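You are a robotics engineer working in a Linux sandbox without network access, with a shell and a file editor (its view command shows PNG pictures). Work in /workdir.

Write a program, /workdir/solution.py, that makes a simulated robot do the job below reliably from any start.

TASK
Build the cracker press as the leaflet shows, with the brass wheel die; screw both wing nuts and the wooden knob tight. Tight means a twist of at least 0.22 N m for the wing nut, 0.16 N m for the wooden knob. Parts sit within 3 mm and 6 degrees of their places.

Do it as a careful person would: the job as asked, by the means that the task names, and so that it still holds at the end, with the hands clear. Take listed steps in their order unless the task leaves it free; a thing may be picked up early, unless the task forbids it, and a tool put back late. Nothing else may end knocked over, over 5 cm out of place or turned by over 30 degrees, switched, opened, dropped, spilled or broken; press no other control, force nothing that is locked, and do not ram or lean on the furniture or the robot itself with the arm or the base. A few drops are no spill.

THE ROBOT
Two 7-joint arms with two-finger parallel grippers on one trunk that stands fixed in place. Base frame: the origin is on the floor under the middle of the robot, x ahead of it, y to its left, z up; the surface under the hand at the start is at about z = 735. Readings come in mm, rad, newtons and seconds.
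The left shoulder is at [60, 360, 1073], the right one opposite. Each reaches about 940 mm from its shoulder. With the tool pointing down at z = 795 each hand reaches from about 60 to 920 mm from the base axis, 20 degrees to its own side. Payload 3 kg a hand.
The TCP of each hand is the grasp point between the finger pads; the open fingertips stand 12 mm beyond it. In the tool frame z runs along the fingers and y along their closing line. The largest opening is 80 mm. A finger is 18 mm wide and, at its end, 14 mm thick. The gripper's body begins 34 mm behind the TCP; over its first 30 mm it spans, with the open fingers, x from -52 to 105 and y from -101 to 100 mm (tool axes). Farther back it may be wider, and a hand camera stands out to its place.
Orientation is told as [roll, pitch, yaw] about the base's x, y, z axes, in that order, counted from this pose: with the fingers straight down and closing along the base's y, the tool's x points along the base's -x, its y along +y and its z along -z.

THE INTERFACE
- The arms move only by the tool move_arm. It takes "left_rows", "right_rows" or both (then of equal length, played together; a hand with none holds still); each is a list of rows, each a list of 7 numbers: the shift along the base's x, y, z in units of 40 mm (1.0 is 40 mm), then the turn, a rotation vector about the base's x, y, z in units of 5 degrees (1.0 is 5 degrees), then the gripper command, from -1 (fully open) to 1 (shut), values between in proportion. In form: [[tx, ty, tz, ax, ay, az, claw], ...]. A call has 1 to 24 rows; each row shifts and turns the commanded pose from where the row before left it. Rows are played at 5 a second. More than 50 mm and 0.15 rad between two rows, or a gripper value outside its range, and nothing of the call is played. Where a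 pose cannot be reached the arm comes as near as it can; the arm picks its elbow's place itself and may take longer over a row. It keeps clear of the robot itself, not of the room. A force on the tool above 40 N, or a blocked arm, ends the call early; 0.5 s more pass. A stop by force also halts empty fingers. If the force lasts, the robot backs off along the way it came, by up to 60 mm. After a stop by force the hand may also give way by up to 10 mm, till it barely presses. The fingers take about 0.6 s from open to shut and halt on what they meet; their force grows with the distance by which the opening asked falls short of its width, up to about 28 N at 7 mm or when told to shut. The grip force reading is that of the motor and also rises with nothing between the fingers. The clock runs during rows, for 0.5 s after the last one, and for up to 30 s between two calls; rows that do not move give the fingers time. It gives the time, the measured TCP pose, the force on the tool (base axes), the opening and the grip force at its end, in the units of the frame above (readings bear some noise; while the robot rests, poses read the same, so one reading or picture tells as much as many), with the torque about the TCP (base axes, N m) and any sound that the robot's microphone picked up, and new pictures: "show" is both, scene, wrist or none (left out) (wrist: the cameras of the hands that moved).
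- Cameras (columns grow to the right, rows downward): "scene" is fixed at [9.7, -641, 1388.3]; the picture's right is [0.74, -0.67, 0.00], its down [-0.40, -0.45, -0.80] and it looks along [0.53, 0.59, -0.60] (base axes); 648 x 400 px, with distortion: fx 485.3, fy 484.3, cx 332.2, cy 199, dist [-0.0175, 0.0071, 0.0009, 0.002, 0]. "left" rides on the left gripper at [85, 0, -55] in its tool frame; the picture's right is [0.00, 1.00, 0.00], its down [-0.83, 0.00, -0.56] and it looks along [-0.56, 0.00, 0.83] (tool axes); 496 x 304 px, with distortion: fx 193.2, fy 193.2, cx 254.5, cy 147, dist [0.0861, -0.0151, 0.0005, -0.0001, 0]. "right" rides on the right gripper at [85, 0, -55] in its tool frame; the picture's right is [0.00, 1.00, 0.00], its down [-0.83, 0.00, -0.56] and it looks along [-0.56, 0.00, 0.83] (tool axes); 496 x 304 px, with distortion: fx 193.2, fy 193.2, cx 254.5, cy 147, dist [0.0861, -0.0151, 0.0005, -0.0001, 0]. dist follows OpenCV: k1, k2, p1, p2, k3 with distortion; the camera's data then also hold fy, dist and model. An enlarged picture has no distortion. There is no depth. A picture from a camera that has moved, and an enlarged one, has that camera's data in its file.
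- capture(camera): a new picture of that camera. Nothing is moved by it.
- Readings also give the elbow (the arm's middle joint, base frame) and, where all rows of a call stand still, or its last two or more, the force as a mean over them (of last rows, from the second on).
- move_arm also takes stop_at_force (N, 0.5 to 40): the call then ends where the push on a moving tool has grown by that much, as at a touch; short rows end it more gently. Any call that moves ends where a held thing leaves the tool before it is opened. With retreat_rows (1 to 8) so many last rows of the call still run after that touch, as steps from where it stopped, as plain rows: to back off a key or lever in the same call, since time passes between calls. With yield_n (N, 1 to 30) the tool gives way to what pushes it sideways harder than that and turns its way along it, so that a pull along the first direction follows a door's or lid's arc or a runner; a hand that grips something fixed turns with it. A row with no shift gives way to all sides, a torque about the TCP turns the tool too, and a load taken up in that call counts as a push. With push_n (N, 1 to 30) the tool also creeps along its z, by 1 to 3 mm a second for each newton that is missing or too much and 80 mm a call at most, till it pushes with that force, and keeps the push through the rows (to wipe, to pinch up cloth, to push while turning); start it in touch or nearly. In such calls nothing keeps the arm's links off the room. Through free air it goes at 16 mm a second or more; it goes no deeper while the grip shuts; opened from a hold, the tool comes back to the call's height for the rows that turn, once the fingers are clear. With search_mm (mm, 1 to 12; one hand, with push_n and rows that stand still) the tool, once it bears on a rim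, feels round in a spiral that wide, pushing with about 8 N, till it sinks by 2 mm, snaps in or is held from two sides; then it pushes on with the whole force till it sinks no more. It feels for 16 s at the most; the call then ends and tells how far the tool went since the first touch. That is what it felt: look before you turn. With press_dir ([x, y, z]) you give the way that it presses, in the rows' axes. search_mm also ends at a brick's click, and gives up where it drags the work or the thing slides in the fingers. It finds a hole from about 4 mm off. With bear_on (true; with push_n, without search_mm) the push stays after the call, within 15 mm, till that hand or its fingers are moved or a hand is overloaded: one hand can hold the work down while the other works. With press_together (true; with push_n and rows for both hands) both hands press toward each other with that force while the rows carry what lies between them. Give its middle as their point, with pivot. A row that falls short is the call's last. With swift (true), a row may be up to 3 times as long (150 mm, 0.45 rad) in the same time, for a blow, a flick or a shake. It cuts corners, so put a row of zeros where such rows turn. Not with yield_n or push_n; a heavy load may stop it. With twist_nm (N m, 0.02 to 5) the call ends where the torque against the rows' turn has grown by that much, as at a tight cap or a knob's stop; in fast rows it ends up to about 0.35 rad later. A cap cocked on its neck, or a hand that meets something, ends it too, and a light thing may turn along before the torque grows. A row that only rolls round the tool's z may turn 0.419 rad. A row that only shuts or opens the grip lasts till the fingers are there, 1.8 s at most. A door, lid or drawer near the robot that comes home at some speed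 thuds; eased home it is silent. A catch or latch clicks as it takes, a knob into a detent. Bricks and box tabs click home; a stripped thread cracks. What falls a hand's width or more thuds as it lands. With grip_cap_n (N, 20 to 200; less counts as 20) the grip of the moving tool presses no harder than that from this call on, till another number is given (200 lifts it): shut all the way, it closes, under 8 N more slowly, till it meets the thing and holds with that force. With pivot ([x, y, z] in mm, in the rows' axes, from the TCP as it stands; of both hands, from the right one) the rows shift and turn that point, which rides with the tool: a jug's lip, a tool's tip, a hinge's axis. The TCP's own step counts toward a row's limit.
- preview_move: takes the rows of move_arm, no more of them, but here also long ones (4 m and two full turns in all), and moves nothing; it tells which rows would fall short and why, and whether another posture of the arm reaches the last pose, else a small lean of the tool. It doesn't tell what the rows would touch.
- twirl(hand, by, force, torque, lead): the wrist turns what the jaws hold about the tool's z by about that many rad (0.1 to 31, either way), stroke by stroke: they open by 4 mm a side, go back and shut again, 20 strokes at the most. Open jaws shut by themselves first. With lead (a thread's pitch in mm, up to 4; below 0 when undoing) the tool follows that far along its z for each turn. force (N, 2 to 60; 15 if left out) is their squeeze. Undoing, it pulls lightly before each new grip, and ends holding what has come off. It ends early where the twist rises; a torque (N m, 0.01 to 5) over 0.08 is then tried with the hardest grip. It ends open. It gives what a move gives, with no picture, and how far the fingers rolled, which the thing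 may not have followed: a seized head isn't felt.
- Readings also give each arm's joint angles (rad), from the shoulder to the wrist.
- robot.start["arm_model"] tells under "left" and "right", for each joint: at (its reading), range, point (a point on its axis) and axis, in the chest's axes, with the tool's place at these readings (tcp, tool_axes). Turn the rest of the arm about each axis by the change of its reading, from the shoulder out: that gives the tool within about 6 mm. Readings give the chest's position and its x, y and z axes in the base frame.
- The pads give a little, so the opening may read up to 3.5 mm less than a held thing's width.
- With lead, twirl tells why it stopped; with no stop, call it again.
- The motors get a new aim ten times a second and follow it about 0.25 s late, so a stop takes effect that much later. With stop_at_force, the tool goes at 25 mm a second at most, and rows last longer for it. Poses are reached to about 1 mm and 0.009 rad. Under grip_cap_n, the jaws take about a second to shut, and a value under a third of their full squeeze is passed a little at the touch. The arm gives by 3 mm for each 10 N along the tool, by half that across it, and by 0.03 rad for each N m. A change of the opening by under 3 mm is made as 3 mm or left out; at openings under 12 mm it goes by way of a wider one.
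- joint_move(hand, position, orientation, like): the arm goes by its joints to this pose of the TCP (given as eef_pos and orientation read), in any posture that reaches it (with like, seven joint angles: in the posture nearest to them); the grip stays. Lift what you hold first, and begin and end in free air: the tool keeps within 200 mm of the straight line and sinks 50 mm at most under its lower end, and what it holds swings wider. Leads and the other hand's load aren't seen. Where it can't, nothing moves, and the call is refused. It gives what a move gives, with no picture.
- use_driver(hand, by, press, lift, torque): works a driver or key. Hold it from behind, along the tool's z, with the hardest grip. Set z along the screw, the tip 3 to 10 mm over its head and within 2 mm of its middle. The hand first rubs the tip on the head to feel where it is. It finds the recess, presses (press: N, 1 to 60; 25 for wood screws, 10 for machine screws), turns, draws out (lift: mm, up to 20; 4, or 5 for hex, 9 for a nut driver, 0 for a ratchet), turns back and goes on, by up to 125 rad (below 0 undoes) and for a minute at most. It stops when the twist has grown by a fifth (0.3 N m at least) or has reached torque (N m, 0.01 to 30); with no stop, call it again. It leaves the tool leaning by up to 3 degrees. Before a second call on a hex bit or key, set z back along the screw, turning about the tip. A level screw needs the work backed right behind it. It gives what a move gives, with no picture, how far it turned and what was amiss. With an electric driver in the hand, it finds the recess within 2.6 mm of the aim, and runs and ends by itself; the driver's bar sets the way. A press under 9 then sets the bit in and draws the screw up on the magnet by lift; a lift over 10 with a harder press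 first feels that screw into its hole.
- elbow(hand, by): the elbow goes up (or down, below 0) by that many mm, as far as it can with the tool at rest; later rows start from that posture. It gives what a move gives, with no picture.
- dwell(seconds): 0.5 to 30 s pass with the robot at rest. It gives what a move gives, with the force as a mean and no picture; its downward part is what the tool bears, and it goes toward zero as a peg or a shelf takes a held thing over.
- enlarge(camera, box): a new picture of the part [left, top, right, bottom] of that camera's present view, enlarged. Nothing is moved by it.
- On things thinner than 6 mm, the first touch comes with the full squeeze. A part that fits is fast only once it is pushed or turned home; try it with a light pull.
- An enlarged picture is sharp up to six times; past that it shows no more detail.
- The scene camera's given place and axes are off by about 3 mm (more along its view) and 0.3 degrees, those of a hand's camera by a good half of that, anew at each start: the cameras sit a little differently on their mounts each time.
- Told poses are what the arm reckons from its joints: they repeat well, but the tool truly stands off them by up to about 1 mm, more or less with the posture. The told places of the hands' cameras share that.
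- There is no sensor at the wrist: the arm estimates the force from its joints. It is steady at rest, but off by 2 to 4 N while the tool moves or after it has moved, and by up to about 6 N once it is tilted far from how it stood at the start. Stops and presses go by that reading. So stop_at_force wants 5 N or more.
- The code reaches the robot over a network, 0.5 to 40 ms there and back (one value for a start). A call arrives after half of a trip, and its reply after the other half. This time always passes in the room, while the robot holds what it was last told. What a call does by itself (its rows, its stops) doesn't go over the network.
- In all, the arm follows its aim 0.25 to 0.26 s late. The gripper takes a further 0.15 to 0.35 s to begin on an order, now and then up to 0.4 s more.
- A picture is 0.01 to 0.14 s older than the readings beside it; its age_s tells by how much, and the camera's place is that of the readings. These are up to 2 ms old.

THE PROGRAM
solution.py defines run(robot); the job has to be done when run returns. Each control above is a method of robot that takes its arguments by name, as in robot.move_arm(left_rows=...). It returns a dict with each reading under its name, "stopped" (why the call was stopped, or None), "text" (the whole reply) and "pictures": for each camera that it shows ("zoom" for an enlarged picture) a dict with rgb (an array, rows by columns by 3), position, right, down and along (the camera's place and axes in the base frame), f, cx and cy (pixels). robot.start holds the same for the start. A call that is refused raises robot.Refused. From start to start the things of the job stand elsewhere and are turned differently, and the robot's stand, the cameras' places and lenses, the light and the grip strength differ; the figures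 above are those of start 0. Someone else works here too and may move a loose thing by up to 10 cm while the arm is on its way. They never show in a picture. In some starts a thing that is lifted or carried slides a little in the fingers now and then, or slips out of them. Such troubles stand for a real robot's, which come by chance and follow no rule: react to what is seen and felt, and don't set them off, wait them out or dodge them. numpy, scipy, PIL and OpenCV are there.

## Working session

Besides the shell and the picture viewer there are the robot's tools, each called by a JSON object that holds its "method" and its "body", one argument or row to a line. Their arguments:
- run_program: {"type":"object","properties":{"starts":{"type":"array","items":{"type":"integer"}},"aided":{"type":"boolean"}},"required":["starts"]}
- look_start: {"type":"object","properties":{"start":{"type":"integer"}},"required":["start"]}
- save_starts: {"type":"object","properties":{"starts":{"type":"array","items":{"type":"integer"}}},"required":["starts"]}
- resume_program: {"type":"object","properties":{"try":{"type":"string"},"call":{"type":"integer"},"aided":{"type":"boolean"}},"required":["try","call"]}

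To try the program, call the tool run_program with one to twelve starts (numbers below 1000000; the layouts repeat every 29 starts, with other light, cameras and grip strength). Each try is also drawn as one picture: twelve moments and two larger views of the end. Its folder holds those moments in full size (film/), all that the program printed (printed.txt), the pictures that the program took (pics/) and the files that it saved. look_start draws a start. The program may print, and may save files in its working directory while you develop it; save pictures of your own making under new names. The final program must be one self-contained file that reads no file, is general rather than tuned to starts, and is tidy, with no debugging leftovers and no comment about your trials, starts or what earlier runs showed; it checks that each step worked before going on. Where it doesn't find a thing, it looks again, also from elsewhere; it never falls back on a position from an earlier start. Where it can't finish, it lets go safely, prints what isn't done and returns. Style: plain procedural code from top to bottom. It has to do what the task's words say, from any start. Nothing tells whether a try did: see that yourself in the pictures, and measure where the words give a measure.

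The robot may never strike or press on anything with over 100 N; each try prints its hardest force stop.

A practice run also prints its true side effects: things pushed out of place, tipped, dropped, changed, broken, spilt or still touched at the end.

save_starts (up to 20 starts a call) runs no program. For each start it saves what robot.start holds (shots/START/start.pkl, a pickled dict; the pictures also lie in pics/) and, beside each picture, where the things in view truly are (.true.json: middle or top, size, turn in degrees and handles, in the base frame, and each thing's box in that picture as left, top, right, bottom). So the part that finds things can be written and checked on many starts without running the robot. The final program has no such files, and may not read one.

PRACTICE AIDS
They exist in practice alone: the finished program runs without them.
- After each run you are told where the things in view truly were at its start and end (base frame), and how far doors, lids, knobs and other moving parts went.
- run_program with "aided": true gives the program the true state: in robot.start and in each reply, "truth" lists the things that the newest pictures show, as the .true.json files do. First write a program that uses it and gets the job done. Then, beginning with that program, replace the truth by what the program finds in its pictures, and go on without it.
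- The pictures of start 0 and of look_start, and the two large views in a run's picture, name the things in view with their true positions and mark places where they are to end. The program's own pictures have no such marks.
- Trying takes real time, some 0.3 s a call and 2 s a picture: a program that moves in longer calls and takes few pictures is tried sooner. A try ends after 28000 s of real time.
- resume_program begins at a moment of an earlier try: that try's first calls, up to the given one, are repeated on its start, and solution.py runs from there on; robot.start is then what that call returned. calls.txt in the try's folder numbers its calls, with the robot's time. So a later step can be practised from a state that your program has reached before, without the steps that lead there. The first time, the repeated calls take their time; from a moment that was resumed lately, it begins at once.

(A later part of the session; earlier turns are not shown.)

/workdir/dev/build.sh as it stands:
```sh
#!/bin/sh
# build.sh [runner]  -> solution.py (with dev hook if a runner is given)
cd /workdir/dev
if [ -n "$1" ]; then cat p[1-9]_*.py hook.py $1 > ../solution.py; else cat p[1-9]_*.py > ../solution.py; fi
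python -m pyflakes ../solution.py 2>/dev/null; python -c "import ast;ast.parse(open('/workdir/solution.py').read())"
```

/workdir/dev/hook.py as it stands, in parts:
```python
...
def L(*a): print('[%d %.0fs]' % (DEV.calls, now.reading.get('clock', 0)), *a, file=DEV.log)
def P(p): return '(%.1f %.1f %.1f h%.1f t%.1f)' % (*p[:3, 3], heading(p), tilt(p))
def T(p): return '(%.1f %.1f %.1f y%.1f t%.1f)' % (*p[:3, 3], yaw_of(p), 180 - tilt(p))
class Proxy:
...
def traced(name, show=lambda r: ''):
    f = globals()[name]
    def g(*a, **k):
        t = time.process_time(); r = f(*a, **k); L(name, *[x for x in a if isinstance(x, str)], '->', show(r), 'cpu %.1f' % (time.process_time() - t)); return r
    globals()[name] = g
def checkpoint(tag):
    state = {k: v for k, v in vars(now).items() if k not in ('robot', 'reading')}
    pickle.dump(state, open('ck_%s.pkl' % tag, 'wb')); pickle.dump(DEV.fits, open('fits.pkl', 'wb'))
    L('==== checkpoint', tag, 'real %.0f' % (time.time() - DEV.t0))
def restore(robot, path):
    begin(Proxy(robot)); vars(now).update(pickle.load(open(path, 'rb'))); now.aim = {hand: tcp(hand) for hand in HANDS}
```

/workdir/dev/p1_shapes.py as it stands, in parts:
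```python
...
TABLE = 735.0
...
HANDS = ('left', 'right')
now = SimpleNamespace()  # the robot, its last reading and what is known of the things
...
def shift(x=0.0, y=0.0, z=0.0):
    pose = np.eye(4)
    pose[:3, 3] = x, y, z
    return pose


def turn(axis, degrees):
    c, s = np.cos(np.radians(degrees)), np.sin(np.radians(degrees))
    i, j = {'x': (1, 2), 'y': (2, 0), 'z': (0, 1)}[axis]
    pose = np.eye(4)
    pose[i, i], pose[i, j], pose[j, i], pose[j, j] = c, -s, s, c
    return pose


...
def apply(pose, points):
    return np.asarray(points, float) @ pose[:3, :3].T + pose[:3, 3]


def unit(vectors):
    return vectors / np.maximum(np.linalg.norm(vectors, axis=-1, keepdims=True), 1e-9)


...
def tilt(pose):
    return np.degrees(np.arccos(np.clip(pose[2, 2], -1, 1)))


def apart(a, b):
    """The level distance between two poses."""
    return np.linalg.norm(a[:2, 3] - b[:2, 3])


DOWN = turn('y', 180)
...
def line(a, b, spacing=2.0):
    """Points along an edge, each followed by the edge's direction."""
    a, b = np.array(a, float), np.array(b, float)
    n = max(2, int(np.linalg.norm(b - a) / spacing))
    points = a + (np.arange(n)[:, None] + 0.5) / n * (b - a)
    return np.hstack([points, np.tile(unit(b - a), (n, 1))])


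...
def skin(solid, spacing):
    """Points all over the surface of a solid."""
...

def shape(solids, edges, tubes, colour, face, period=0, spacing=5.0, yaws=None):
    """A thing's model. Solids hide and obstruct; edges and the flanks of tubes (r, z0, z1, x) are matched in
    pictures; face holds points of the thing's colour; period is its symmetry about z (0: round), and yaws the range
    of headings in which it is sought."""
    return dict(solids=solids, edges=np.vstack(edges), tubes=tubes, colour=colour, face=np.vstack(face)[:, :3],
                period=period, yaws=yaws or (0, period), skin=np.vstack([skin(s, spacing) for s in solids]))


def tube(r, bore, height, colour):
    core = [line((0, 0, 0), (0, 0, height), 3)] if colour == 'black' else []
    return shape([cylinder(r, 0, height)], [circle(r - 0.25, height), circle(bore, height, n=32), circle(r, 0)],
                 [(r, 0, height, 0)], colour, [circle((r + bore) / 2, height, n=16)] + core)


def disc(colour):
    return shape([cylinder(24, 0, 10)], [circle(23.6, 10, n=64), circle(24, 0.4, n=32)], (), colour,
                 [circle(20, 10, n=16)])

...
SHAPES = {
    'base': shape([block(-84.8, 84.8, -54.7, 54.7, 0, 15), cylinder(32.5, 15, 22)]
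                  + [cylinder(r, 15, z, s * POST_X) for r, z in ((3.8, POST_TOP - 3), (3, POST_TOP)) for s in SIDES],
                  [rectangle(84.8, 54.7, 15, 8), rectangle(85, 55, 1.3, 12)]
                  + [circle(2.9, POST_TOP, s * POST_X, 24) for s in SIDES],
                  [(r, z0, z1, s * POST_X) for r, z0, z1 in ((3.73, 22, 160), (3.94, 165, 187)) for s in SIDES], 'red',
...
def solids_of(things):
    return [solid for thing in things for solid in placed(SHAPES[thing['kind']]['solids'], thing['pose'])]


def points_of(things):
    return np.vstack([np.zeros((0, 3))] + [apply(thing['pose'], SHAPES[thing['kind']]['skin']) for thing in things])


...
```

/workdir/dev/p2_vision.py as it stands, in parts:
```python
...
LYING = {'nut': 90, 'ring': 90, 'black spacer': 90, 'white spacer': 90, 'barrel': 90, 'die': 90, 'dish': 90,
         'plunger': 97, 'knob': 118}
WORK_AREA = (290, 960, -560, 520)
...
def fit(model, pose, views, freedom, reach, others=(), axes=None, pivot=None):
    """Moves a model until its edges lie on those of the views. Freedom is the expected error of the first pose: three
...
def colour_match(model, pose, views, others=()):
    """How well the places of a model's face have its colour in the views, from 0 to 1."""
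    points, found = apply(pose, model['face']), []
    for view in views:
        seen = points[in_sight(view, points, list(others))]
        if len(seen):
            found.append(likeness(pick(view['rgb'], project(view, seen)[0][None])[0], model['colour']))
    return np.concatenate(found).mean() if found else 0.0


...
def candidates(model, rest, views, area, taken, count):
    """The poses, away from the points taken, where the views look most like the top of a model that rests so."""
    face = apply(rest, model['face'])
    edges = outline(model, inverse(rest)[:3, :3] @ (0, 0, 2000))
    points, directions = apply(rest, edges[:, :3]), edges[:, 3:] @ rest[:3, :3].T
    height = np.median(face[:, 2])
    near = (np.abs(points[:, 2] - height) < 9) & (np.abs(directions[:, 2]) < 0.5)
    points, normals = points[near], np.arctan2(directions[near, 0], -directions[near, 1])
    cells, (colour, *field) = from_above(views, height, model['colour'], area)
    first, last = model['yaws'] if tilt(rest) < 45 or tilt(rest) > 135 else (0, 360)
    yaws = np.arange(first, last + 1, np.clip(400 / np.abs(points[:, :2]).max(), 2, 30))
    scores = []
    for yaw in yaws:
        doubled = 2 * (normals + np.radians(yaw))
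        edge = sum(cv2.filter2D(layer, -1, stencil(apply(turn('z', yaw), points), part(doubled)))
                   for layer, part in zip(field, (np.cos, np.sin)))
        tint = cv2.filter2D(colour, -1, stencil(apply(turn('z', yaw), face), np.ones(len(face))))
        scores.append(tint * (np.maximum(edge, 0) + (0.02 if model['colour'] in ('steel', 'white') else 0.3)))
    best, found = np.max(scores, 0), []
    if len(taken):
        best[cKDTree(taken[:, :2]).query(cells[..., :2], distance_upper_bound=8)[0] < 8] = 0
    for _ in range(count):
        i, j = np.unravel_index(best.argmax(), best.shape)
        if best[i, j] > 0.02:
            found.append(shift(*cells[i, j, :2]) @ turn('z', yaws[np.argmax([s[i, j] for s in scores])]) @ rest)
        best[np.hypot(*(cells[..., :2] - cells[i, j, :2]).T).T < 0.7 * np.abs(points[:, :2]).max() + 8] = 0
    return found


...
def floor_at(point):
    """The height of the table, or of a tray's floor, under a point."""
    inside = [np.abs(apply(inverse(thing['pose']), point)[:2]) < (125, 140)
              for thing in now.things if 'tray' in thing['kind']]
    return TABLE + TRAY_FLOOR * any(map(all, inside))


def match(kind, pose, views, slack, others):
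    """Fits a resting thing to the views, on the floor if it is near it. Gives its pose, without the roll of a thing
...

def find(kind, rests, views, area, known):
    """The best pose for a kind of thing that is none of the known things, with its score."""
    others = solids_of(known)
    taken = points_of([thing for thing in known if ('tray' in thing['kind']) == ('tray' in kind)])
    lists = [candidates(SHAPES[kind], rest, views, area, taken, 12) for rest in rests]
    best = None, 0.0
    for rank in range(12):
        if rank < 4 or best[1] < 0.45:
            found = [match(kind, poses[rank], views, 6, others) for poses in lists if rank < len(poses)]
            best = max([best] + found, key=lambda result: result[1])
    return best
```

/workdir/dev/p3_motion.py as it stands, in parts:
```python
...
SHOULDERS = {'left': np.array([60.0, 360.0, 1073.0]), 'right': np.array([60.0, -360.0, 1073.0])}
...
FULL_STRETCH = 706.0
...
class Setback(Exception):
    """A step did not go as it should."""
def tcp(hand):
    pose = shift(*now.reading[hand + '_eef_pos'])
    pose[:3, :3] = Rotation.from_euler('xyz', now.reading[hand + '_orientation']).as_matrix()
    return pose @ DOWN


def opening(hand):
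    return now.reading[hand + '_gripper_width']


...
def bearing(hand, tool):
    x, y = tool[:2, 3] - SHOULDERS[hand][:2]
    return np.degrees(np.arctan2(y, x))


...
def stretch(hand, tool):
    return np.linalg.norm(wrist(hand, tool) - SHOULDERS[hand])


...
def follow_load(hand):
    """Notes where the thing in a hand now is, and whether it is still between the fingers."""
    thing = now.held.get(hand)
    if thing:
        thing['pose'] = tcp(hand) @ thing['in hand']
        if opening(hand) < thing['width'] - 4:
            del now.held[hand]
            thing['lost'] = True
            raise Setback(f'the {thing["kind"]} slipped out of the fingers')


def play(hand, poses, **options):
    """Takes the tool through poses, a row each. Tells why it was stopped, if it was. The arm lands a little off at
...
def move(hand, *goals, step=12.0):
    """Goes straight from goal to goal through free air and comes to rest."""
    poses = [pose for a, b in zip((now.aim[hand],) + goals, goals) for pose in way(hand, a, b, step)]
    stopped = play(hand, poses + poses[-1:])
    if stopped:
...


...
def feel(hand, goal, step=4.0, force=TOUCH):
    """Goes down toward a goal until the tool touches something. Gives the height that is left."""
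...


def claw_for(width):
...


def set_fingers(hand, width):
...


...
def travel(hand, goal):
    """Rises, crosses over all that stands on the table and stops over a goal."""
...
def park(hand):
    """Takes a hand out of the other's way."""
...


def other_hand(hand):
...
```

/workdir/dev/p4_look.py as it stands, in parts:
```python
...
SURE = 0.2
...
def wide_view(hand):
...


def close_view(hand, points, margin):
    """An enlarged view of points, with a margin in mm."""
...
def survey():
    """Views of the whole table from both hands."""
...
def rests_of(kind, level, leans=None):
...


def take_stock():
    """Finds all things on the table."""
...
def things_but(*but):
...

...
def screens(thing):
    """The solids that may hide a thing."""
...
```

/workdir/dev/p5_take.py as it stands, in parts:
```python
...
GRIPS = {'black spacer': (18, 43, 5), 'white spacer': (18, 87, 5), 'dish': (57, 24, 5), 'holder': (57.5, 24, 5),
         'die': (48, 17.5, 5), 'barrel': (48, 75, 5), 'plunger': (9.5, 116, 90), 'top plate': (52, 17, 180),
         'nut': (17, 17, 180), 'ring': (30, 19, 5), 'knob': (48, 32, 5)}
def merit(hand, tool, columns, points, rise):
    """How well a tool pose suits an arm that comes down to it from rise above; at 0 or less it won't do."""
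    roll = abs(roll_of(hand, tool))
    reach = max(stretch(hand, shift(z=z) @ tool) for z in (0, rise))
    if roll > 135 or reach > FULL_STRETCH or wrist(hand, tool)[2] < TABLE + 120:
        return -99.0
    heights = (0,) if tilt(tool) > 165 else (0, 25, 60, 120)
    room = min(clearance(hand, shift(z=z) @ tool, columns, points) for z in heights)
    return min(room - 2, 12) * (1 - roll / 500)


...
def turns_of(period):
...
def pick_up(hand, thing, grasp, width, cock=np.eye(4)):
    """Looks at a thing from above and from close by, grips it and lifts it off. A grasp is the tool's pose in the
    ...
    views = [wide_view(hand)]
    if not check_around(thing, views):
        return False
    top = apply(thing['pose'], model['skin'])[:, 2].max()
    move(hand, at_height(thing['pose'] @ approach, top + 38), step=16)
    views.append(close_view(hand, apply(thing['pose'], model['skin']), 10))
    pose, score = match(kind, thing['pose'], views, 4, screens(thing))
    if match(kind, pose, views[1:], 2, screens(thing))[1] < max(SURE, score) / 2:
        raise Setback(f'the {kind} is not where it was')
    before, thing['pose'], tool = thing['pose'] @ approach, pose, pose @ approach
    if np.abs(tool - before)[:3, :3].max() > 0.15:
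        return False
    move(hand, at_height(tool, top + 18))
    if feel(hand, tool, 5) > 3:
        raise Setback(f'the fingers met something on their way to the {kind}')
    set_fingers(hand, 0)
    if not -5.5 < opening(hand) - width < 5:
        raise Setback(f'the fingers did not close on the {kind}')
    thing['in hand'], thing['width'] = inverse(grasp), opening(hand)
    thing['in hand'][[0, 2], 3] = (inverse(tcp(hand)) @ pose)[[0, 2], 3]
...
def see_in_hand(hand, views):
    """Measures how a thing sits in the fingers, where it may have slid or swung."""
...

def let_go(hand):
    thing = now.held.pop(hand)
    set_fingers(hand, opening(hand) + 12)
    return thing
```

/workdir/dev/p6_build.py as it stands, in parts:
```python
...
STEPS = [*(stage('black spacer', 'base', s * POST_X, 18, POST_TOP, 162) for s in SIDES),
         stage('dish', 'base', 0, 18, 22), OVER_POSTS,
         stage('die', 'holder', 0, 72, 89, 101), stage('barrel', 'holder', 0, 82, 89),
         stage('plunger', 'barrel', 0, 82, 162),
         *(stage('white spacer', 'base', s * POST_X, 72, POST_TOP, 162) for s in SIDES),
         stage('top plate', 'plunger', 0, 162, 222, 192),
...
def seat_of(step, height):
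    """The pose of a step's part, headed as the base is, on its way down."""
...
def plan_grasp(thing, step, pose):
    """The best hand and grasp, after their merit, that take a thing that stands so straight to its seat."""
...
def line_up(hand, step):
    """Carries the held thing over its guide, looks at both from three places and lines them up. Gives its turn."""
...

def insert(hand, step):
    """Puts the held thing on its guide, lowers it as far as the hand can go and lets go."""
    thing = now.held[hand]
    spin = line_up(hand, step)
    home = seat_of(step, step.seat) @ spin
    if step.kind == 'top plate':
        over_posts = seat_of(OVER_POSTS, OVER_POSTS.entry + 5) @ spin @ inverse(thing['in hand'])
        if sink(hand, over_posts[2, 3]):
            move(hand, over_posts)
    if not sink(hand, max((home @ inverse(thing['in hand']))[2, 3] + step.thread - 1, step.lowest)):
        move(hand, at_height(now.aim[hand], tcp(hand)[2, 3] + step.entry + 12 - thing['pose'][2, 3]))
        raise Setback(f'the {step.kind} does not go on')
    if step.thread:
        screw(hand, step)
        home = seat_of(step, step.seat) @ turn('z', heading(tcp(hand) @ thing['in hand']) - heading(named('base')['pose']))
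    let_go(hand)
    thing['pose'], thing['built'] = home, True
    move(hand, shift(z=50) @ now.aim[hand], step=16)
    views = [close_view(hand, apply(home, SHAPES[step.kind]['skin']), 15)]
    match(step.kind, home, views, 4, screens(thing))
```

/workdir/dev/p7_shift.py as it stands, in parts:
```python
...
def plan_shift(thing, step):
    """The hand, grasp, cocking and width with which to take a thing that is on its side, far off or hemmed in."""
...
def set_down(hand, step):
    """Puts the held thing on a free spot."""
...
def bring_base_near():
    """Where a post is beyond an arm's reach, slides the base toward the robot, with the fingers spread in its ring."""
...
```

```bash
cd /workdir/dev && python - <<'E'
s=open('p5_take.py').read()
s=s.replace("return min(room - 2, 12)","return min(room - 1, 12)")
s=s.replace("""        raise Setback(f'the {kind} is not where it was')""","""        thing['lost'] = True
        raise Setback(f'the {kind} is not where it was')""")
s=s.replace("""    if np.abs(tool - before)[:3, :3].max() > 0.15:
        return False""","""    if np.abs(tool - before)[:3, :3].max() > 0.15:
        return False""")
open('p5_take.py','w').write(s)

s=open('p1_shapes.py').read()
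old=s[s.index("def shape("):s.index("def tube(")]
new='''def shape(solids, edges, tubes, colour, face, period=0, spacing=5.0, yaws=None):
    """A thing's model. Solids hide and obstruct; edges and the flanks of tubes (r, z0, z1, x) are matched in
    pictures; face holds points of the thing's colour; period is its symmetry about z (0: round), and yaws the range
    of headings in which it is sought."""
    return dict(solids=solids, edges=np.vstack(edges), tubes=tubes, colour=colour, face=np.vstack(face)[:, :3],
                period=period, yaws=yaws or (0, period), skin=np.vstack([skin(s, spacing) for s in solids]))


def face_of(model, pose):
    """Points that show a model's colour; those of a round thing on its side lie along its axis."""
    is_round, _, half = model['solids'][0]
    if is_round and 45 < tilt(pose) < 135 and model is not SHAPES['nut']:
        return apply(pose, line((0, 0, 1), (0, 0, 2 * half[2] - 1), half[2] / 6)[:, :3])
    return apply(pose, model['face'])


'''
s=s.replace(old,new)
open('p1_shapes.py','w').write(s)

s=open('p2_vision.py').read()
s=s.replace("points, found = apply(pose, model['face']), []","points, found = face_of(model, pose), []")
s=s.replace("    face = apply(rest, model['face'])\n","    face = face_of(model, rest)\n")
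s=s.replace("""def find(kind, rests, views, area, known):
    \"\"\"The best pose for a kind of thing that is none of the known things, with its score.\"\"\"
    others = solids_of(known)
    taken = points_of([thing for thing in known if ('tray' in thing['kind']) == ('tray' in kind)])
""","""def find(kind, rests, views, area, known):
    \"\"\"The best pose for a kind of thing that is none of the known things, with its score.\"\"\"
    others = solids_of(known)
    taken = points_of([thing for thing in known if ('tray' in thing['kind']) == ('tray' in kind)])
""")
open('p2_vision.py','w').write(s)

s=open('p6_build.py').read()
old=s[s.index("    let_go(hand)\n    thing['pose'], thing['built'] = home, True"):]
new='''    let_go(hand)
    thing['pose'] = home
    move(hand, shift(z=50) @ now.aim[hand], step=16)
    if not is_seated(step, home, [close_view(hand, points_of([thing]), 15)], screens(thing)):
        thing['lost'] = True
        raise Setback(f'the {step.kind} is not on its seat')
    thing['built'] = True

'''
s=s.replace(old,new)
s=s.replace('''def insert(hand, step):''','''def is_seated(step, home, views, others):
    """Whether the views show a step's part at home. The holder's collar hides less of the die than its model does."""
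    model, others = SHAPES[step.kind], () if step.kind == 'die' else others
    pose, score = fit(model, home, views, [2, 2, 0.5, 0, 0, 3 * (model['period'] > 0)], 3, others)
    return score * colour_match(model, pose, views, others) > SURE


def insert(hand, step):''')
open('p6_build.py','w').write(s)
E
cat > p8_seek.py <<'E'

# ---------------------------------------------------------------- after a setback

def look_around(pose):
    """Views of a place from three sides."""
    hand = min(HANDS, key=lambda hand: np.hypot(*(pose[:2, 3] - SHOULDERS[hand][:2])))
    park(other_hand(hand))
    now.claw[hand], views = -1.0, []
    for yaw in (-75, 0, 75):
        goal = shift(*pose[:2, 3], 1020) @ turn('z', bearing(hand, pose) + yaw) @ shift(x=-40) @ turn('y', 15) @ DOWN
        while stretch(hand, goal) > FULL_STRETCH - 30:
            goal = shift(*10 * unit(SHOULDERS[hand] - goal[:3, 3])) @ goal
        travel(hand, goal)
        views.append(wide_view(hand))
    return views


def find_anyhow(thing, step, views):
    """The best pose, with its score, for a thing that may hang on its guide or may have fallen anywhere."""
    kind, known = thing['kind'], things_but(thing)
    leans = (0, LYING.get(kind, 90), 180) if kind in ('dish', 'holder', 'knob') else (0, LYING.get(kind, 90))
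    found = [find(kind, rests_of(kind, 3, leans), views, WORK_AREA, known)]
    for height in np.arange(step.seat, step.entry + 1, 6):
        found += [match(kind, seat_of(step, height) @ spin, views, 4, solids_of(known))
                  for spin in (turns_of(30)[:6] if kind == 'nut' else [np.eye(4)])]
    return max(found, key=lambda result: result[1])


def seek(thing, step):
    """Looks for a lost thing around its last place, and then all over the table."""
    views = look_around(thing['pose'])
    home = seat_of(step, step.seat)
    pose, score = find_anyhow(thing, step, views)
    if score < 0.45:
        views += survey()
        pose, score = find_anyhow(thing, step, views)
    if score > SURE:
        seated = apart(pose, home) < 4 and abs(pose[2, 3] - step.seat) < 3 and tilt(pose) < 5 and not step.thread
        thing.update(pose=home if seated else pose, level=floor_at(pose[:3, 3]) - TABLE, lost=False, built=seated)


def recover(step):
    """Lifts an empty hand clear, and looks for a step's part if it is lost."""
    for hand in HANDS:
        if hand not in now.held and tcp(hand)[2, 3] < 1000:
            set_fingers(hand, opening(hand) + 12)
            move(hand, shift(z=40) @ now.aim[hand], step=10)
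    for thing in now.things:
        if thing['lost'] and thing['kind'] == step.kind and not now.held:
            seek(thing, step)

E
cat > p9_job.py <<'E'

# ---------------------------------------------------------------- the job

def fetch(step):
    """Takes a step's part in a hand that can bring it to its seat, first standing it elsewhere if need be."""
    for _ in range(8):
        loose = [thing for thing in things_but() if thing['kind'] == step.kind and not thing['built']]
        if not loose:
            raise Setback(f'no {step.kind} is to be found')
        plans = [(*plan_grasp(thing, step, thing['pose']), thing) for thing in loose]
        _, hand, grasp, thing = max(plans, key=lambda plan: plan[0])
        if hand:
            if pick_up(hand, thing, grasp, GRIPS[step.kind][0]):
                return
        else:
            hand, grasp, cock, width = plan_shift(thing, step)
            if pick_up(hand, thing, grasp, width, cock):
                see_in_hand(hand, [close_view(hand, points_of([thing]), 8)])
                set_down(hand, step)
    raise Setback(f'the {step.kind} cannot be taken')


def parts_built():
    return sum(thing['built'] for thing in now.things)


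def install(step):
    """Does a step, trying again after setbacks. Tells whether it is done."""
    wanted = parts_built() + 1
    for attempt in range(7):
        try:
            if attempt:
                recover(step)
            if now.held and attempt % 2 == 0:
                set_down(*now.held, step)
            if parts_built() < wanted:
                if not now.held:
                    fetch(step)
                insert(*now.held, step)
            return True
        except (Setback, now.robot.Refused) as trouble:
            print(f'{step.kind}: {trouble}')
    return False


def withdraw(step):
    """Puts down what a hand still holds, and takes both hands away."""
    for hand in HANDS:
        try:
            if hand in now.held:
                set_down(hand, step)
            park(hand)
        except (Setback, now.robot.Refused) as trouble:
            print(f'withdrawing the {hand} hand: {trouble}')


def begin(robot):
    now.robot, now.reading, now.things = robot, robot.start, []
    now.claw, now.held, now.mount, now.wood, now.lens = dict.fromkeys(HANDS, -1.0), {}, {}, {}, {}
    now.aim = {hand: tcp(hand) for hand in HANDS}


def run(robot):
    begin(robot)
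    take_stock()
    bring_base_near()
    for number, step in enumerate(STEPS):
        if not install(step):
            print('Not done:', ', '.join(left.kind for left in STEPS[number:]))
            break
    else:
        print('The press is built.')
    withdraw(step)
E
cat > r1.py <<'E'
traced('plan_shift', lambda r: (r[0], T(r[1]), r[3]))
traced('plan_put', lambda r: r is not None and P(r))
traced('find_anyhow', lambda r: (r[0] is not None and P(r[0]), r[1]))
traced('is_seated', lambda r: r)
_print = print
def print(*a): _print(*a); L('PRINT', *a)
def steps_from(first):
    try:
        if first < 0:
            take_stock(); checkpoint('stock'); bring_base_near(); checkpoint('base')
        for k, step in list(enumerate(STEPS))[max(first,0):]:
            if not install(step):
                print('NOT DONE', k); checkpoint('fail'); break
            checkpoint(k)
        withdraw(step)
    except Exception:
        traceback.print_exc(file=sys.stdout); checkpoint('fail')
def run(robot):
    begin(Proxy(robot)); steps_from(-1)
E
cat r1.py > r2.py; cat >> r2.py <<'E'
def run(robot):
    restore(robot, '/workdir/runs/020_start0/ck_stop.pkl')
    try:
        now.claw['right'] = claw_for(46)
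        move('right', shift(z=50) @ now.aim['right'])
        nut = max((t for t in now.things if t['kind'] == 'nut'), key=lambda t: t['pose'][2, 3])
        nut['built'] = True; nut['pose'] = seat_of(STEPS[10], STEPS[10].seat) @ turn('z', -121 - 22)
        for k in (11, 12):
            install(STEPS[k]); checkpoint(k)
        step = STEPS[13]; fetch(step); hand, = now.held; line_up(hand, step); checkpoint('lined')
        feel(hand, shift(z=-17) @ now.aim[hand], 2, 12)
        play(hand, [now.aim[hand]] * 2, push_n=8, search_mm=4)
    except Exception:
        traceback.print_exc(file=sys.stdout); checkpoint('fail')
E
./build.sh r2.py; cat > lg.sh <<'E'
#!/bin/sh
# compact log: drops base fits and routine stroke calls
cd /workdir/runs; cat $1*/printed.txt; grep -v "fit#.* base" $1*/log.txt | grep -v "mv [lr] [18] .*w\(4[3-7]\|5[678]\|1[56]\).* $" | grep -v "s\] $" | cut -c1-${3:-170} | tail -${2:-60}
E
chmod +x lg.sh
```

```text
(no output)
```

{"method": "resume_program", "body": {
  "try": "020_start0",
  "call": 374,
  "aided": true
}}

```text
start 0: the program crashed; ended at 525 s after 1 calls; force stops 0; side effects: none; picture: runs/023_start0/film.png
truly, at the start (base frame, mm): press base middle [538.0, -72.0, 830.0], turned -158.0 degrees; steel drip dish middle [539.0, 108.0, 750.0], turned -73.0 degrees; short black spacer middle [433.0, 117.0, 764.0], turned 180.0 degrees; long white spacer middle [598.0, 104.0, 786.0], turned -94.0 degrees; short black spacer middle [481.0, 228.0, 764.0], turned -152.0 degrees; long white spacer middle [658.0, 100.0, 786.0], turned -94.0 degrees; die holder middle [542.0, 229.0, 761.0], turned -94.0 degrees; red top plate middle [704.0, 224.0, 751.0], turned -83.0 degrees; brass wheel die middle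 [554.0, -361.0, 752.0], turned -89.0 degrees; press barrel middle [652.0, -284.0, 781.0], turned -89.0 degrees; plunger middle [622.0, -368.0, 811.0], turned -112.0 degrees; blue stop ring middle [477.0, -437.0, 748.0], turned -89.0 degrees; wing nut middle [515.0, -459.0, 749.0], turned 98.0 degrees; wing nut middle [476.0, -357.0, 751.0], turned -89.0 degrees; wooden knob middle [585.0, -447.0, 761.0], turned 83.0 degrees; press parts tray middle [559.0, 193.0, 747.0], turned -94.0 degrees
truly, at the end (base frame, mm): press base middle [538.0, -72.0, 830.0], turned -158.0 degrees; steel drip dish middle [538.0, -72.0, 762.0], turned -56.0 degrees; short black spacer middle [486.0, -93.0, 776.0], turned 174.0 degrees; long white spacer middle [486.0, -93.0, 852.0], turned -142.0 degrees; short black spacer middle [589.0, -51.0, 776.0], turned 154.0 degrees; long white spacer middle [590.0, -51.0, 852.0], turned -112.0 degrees; die holder middle [538.0, -72.0, 811.0], turned -158.0 degrees; red top plate middle [539.0, -72.0, 903.0], turned -158.0 degrees; press barrel middle [538.0, -73.0, 857.0], turned -67.0 degrees; plunger middle [539.0, -73.0, 887.0], turned -68.0 degrees; blue stop ring middle [477.0, -437.0, 748.0], turned -89.0 degrees; wing nut middle [515.0, -457.0, 749.0], turned 98.0 degrees; wing nut middle [486.0, -93.0, 920.0], turned -121.0 degrees; wooden knob middle [585.0, -447.0, 761.0], turned 83.0 degrees; steel ribbon die middle [552.0, -283.0, 752.0], turned -89.0 degrees; yellow t-shirt middle [599.0, 636.0, 770.0], its own corners (two of the hem, then the upper outer ends) [[624.0, 576.0, 736.0], [576.0, 627.0, 736.0], [610.0, 742.0, 736.0], [638.0, 660.0, 736.0]], the middle of its top edge [621.0, 652.0, 812.0], 17% lying open
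ceback (most recent call last):
  File "solution.py", line 1518, in run
    move('right', shift(z=50) @ now.aim['right'])
    ~~~~^^^^^^^^^^^^^^^^^^^^^^^^^^^^^^^^^^^^^^^^^
  File "solution.py", line 673, in move
    stopped = play(hand, poses + poses[-1:])
  File "solution.py", line 660, in play
    now.reading = now.robot.move_arm(**{hand + '_rows': rows}, **options)
                  ~~~~~~~~~~~~~~~~~~^^^^^^^^^^^^^^^^^^^^^^^^^^^^^^^^^^^^^
  File "solution.py", line 1455, in g
    L('  ', k if k != 'move_arm' else 'mv', h[0], len(rows), T(tcp(h)), 'w%.1f' % opening(h), 'F', np.array(r[h + '_ft_force']), 'Mz%.2f' % r[h + '_moment'][2], 'q7 %.0f' % np.degrees(r[h + '_joint angles'][6]),
    ~^^^^^^^^^^^^^^^^^^^^^^^^^^^^^^^^^^^^^^^^^^^^^^^^^^^^^^^^^^^^^^^^^^^^^^^^^^^^^^^^^^^^^^^^^^^^^^^^^^^^^^^^^^^^^^^^^^^^^^^^^^^^^^^^^^^^^^^^^^^^^^^^^^^^^^^^^^^^^^^^^^^^^^^^^^^^^^^^^^^^^^^^^^^^^^^^^^^^^^^^^^^^^^
      {a: b for a, b in kw.items() if 'rows' not in a and a != 'hand'} or '', 'STOP ' + r['stopped'].split(': ', 1)[-1][:70] if r['stopped'] else '', r.get('heard') or '')
      ^^^^^^^^^^^^^^^^^^^^^^^^^^^^^^^^^^^^^^^^^^^^^^^^^^^^^^^^^^^^^^^^^^^^^^^^^^^^^^^^^^^^^^^^^^^^^^^^^^^^^^^^^^^^^^^^^^^^^^^^^^^^^^^^^^^^^^^^^^^^^^^^^^^^^^^^^^^^^^^^^^^^^
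  File "solution.py", line 1442, in L
    def L(*a): print('[%d %.0fs]' % (DEV.calls, now.reading.get('clock', 0)), *a, file=DEV.log)
               ~~~~~^^^^^^^^^^^^^^^^^^^^^^^^^^^^^^^^^^^^^^^^^^^^^^^^^^^^^^^^^^^^^^^^^^^^^^^^^^^
TypeError: print() got an unexpected keyword argument 'file'

During handling of the above exception, another exception occurred:

Traceback (most recent call last):
  File "solution.py", line 1527, in run
    traceback.print_exc(file=sys.stdout); checkpoint('fail')
                                          ~~~~~~~~~~^^^^^^^^
  File "solution.py", line 1492, in checkpoint
    L('==== checkpoint', tag, 'real %.0f' % (time.time() - DEV.t0))
    ~^^^^^^^^^^^^^^^^^^^^^^^^^^^^^^^^^^^^^^^^^^^^^^^^^^^^^^^^^^^^^^
  File "solution.py", line 1442, in L
    def L(*a): print('[%d %.0fs]' % (DEV.calls, now.reading.get('clock', 0)), *a, file=DEV.log)
               ~~~~~^^^^^^^^^^^^^^^^^^^^^^^^^^^^^^^^^^^^^^^^^^^^^^^^^^^^^^^^^^^^^^^^^^^^^^^^^^^
TypeError: print() got an unexpected keyword argument 'file'
```

```bash
cd /workdir && dev/lg.sh 023 200 150 | grep -v "fit#.*\(ring\|knob\) .*yaw\( 83\| -89\) tilt" | tail -120
```

```text
Traceback (most recent call last):
  File "solution.py", line 1518, in run
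    move('right', shift(z=50) @ now.aim['right'])
    ~~~~^^^^^^^^^^^^^^^^^^^^^^^^^^^^^^^^^^^^^^^^^
  File "solution.py", line 673, in move
    stopped = play(hand, poses + poses[-1:])
  File "solution.py", line 660, in play
    now.reading = now.robot.move_arm(**{hand + '_rows': rows}, **options)
                  ~~~~~~~~~~~~~~~~~~^^^^^^^^^^^^^^^^^^^^^^^^^^^^^^^^^^^^^
  File "solution.py", line 1455, in g
    L('  ', k if k != 'move_arm' else 'mv', h[0], len(rows), T(tcp(h)), 'w%.1f' % opening(h), 'F', np.array(r[h + '_ft_force']), 'Mz%.2f' % r[h + '_moment'][2], 'q7 %.0f' % np.degrees(r[h + '_joint angles'][6]),
    ~^^^^^^^^^^^^^^^^^^^^^^^^^^^^^^^^^^^^^^^^^^^^^^^^^^^^^^^^^^^^^^^^^^^^^^^^^^^^^^^^^^^^^^^^^^^^^^^^^^^^^^^^^^^^^^^^^^^^^^^^^^^^^^^^^^^^^^^^^^^^^^^^^^^^^^^^^^^^^^^^^^^^^^^^^^^^^^^^^^^^^^^^^^^^^^^^^^^^^^^^^^^^^^
  File "solution.py", line 1442, in L
    def L(*a): print('[%d %.0fs]' % (DEV.calls, now.reading.get('clock', 0)), *a, file=DEV.log)
               ~~~~~^^^^^^^^^^^^^^^^^^^^^^^^^^^^^^^^^^^^^^^^^^^^^^^^^^^^^^^^^^^^^^^^^^^^^^^^^^^
TypeError: print() got an unexpected keyword argument 'file'
Traceback (most recent call last):
  File "solution.py", line 1518, in run
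    move('right', shift(z=50) @ now.aim['right'])
    ~~~~^^^^^^^^^^^^^^^^^^^^^^^^^^^^^^^^^^^^^^^^^
  File "solution.py", line 673, in move
    stopped = play(hand, poses + poses[-1:])
  File "solution.py", line 660, in play
    now.reading = now.robot.move_arm(**{hand + '_rows': rows}, **options)
                  ~~~~~~~~~~~~~~~~~~^^^^^^^^^^^^^^^^^^^^^^^^^^^^^^^^^^^^^
  File "solution.py", line 1455, in g
    L('  ', k if k != 'move_arm' else 'mv', h[0], len(rows), T(tcp(h)), 'w%.1f' % opening(h), 'F', np.array(r[h + '_ft_force']), 'Mz%.2f' % r[h + '_moment'][2], 'q7 %.0f' % np.degrees(r[h + '_joint angles'][6]),
    ~^^^^^^^^^^^^^^^^^^^^^^^^^^^^^^^^^^^^^^^^^^^^^^^^^^^^^^^^^^^^^^^^^^^^^^^^^^^^^^^^^^^^^^^^^^^^^^^^^^^^^^^^^^^^^^^^^^^^^^^^^^^^^^^^^^^^^^^^^^^^^^^^^^^^^^^^^^^^^^^^^^^^^^^^^^^^^^^^^^^^^^^^^^^^^^^^^^^^^^^^^^^^^^
  File "solution.py", line 1442, in L
    def L(*a): print('[%d %.0fs]' % (DEV.calls, now.reading.get('clock', 0)), *a, file=DEV.log)
               ~~~~~^^^^^^^^^^^^^^^^^^^^^^^^^^^^^^^^^^^^^^^^^^^^^^^^^^^^^^^^^^^^^^^^^^^^^^^^^^^
TypeError: print() got an unexpected keyword argument 'file'

During handling of the above exception, another exception occurred:

Traceback (most recent call last):
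  File "solution.py", line 1527, in run
    traceback.print_exc(file=sys.stdout); checkpoint('fail')
                                          ~~~~~~~~~~^^^^^^^^
  File "solution.py", line 1492, in checkpoint
    L('==== checkpoint', tag, 'real %.0f' % (time.time() - DEV.t0))
    ~^^^^^^^^^^^^^^^^^^^^^^^^^^^^^^^^^^^^^^^^^^^^^^^^^^^^^^^^^^^^^^
  File "solution.py", line 1442, in L
    def L(*a): print('[%d %.0fs]' % (DEV.calls, now.reading.get('clock', 0)), *a, file=DEV.log)
               ~~~~~^^^^^^^^^^^^^^^^^^^^^^^^^^^^^^^^^^^^^^^^^^^^^^^^^^^^^^^^^^^^^^^^^^^^^^^^^^^
TypeError: print() got an unexpected keyword argument 'file'
```

```bash
cd /workdir/dev && sed -i "s/^def L(\*a): print(/import builtins\ndef L(*a): builtins.print(/" hook.py && ./build.sh r2.py
```

```text
(no output)
```

{"method": "resume_program", "body": {
  "try": "020_start0",
  "call": 374,
  "aided": true
}}

```text
start 0: the program ran to its end; ended at 1502 s after 481 calls; force stops 0; side effects: cp knob is still touched; picture: runs/024_start0/film.png
truly, at the start (base frame, mm): press base middle [538.0, -72.0, 830.0], turned -158.0 degrees; steel drip dish middle [539.0, 108.0, 750.0], turned -73.0 degrees; short black spacer middle [433.0, 117.0, 764.0], turned 180.0 degrees; long white spacer middle [598.0, 104.0, 786.0], turned -94.0 degrees; short black spacer middle [481.0, 228.0, 764.0], turned -152.0 degrees; long white spacer middle [658.0, 100.0, 786.0], turned -94.0 degrees; die holder middle [542.0, 229.0, 761.0], turned -94.0 degrees; red top plate middle [704.0, 224.0, 751.0], turned -83.0 degrees; brass wheel die middle [554.0, -361.0, 752.0], turned -89.0 degrees; press barrel middle [652.0, -284.0, 781.0], turned -89.0 degrees; plunger middle [622.0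, -368.0, 811.0], turned -112.0 degrees; blue stop ring middle [477.0, -437.0, 748.0], turned -89.0 degrees; wing nut middle [515.0, -459.0, 749.0], turned 98.0 degrees; wing nut middle [476.0, -357.0, 751.0], turned -89.0 degrees; wooden knob middle [585.0, -447.0, 761.0], turned 83.0 degrees; press parts tray middle [559.0, 193.0, 747.0], turned -94.0 degrees
truly, at the end (base frame, mm): press base middle [544.0, -67.0, 830.0], turned -155.0 degrees; steel drip dish middle [544.0, -67.0, 762.0], turned -53.0 degrees; short black spacer middle [493.0, -91.0, 776.0], turned 177.0 degrees; long white spacer middle [493.0, -91.0, 852.0], turned -139.0 degrees; short black spacer middle [595.0, -44.0, 776.0], turned 156.0 degrees; long white spacer middle [595.0, -43.0, 852.0], turned -109.0 degrees; die holder middle [544.0, -68.0, 811.0], turned -155.0 degrees; red top plate middle [545.0, -67.0, 903.0], turned -155.0 degrees; press barrel middle [545.0, -67.0, 857.0], turned -65.0 degrees; plunger middle [544.0, -67.0, 887.0], turned -65.0 degrees; blue stop ring middle [544.0, -68.0, 916.0], turned 66.0 degrees; wing nut middle [595.0, -43.0, 920.0], turned -54.0 degrees; wing nut middle [493.0, -90.0, 920.0], turned -118.0 degrees; wooden knob middle [542.0, -67.0, 973.0], turned -145.0 degrees; steel ribbon die middle [552.0, -283.0, 752.0], turned -89.0 degrees; yellow t-shirt middle [599.0, 636.0, 770.0], its own corners (two of the hem, then the upper outer ends) [[624.0, 576.0, 736.0], [576.0, 627.0, 736.0], [610.0, 742.0, 736.0], [638.0, 660.0, 736.0]], the middle of its top edge [621.0, 652.0, 812.0], 17% lying open
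nut: the nut is not on its seat
nut: the nut slipped out of the fingers
nut: the nut slipped out of the fingers
nut: the nut is not where it was
nut: the nut is not where it was
nut: the nut is not where it was
nut: the nut slipped out of the fingers
ring: the ring does not go on
ring: the ring does not go on
ring: the ring does not go on
ring: the ring does not go on
ring: the plunger is not to be seen
ring: the ring is not on its seat
ring: the fingers met something on their way to the ring
```

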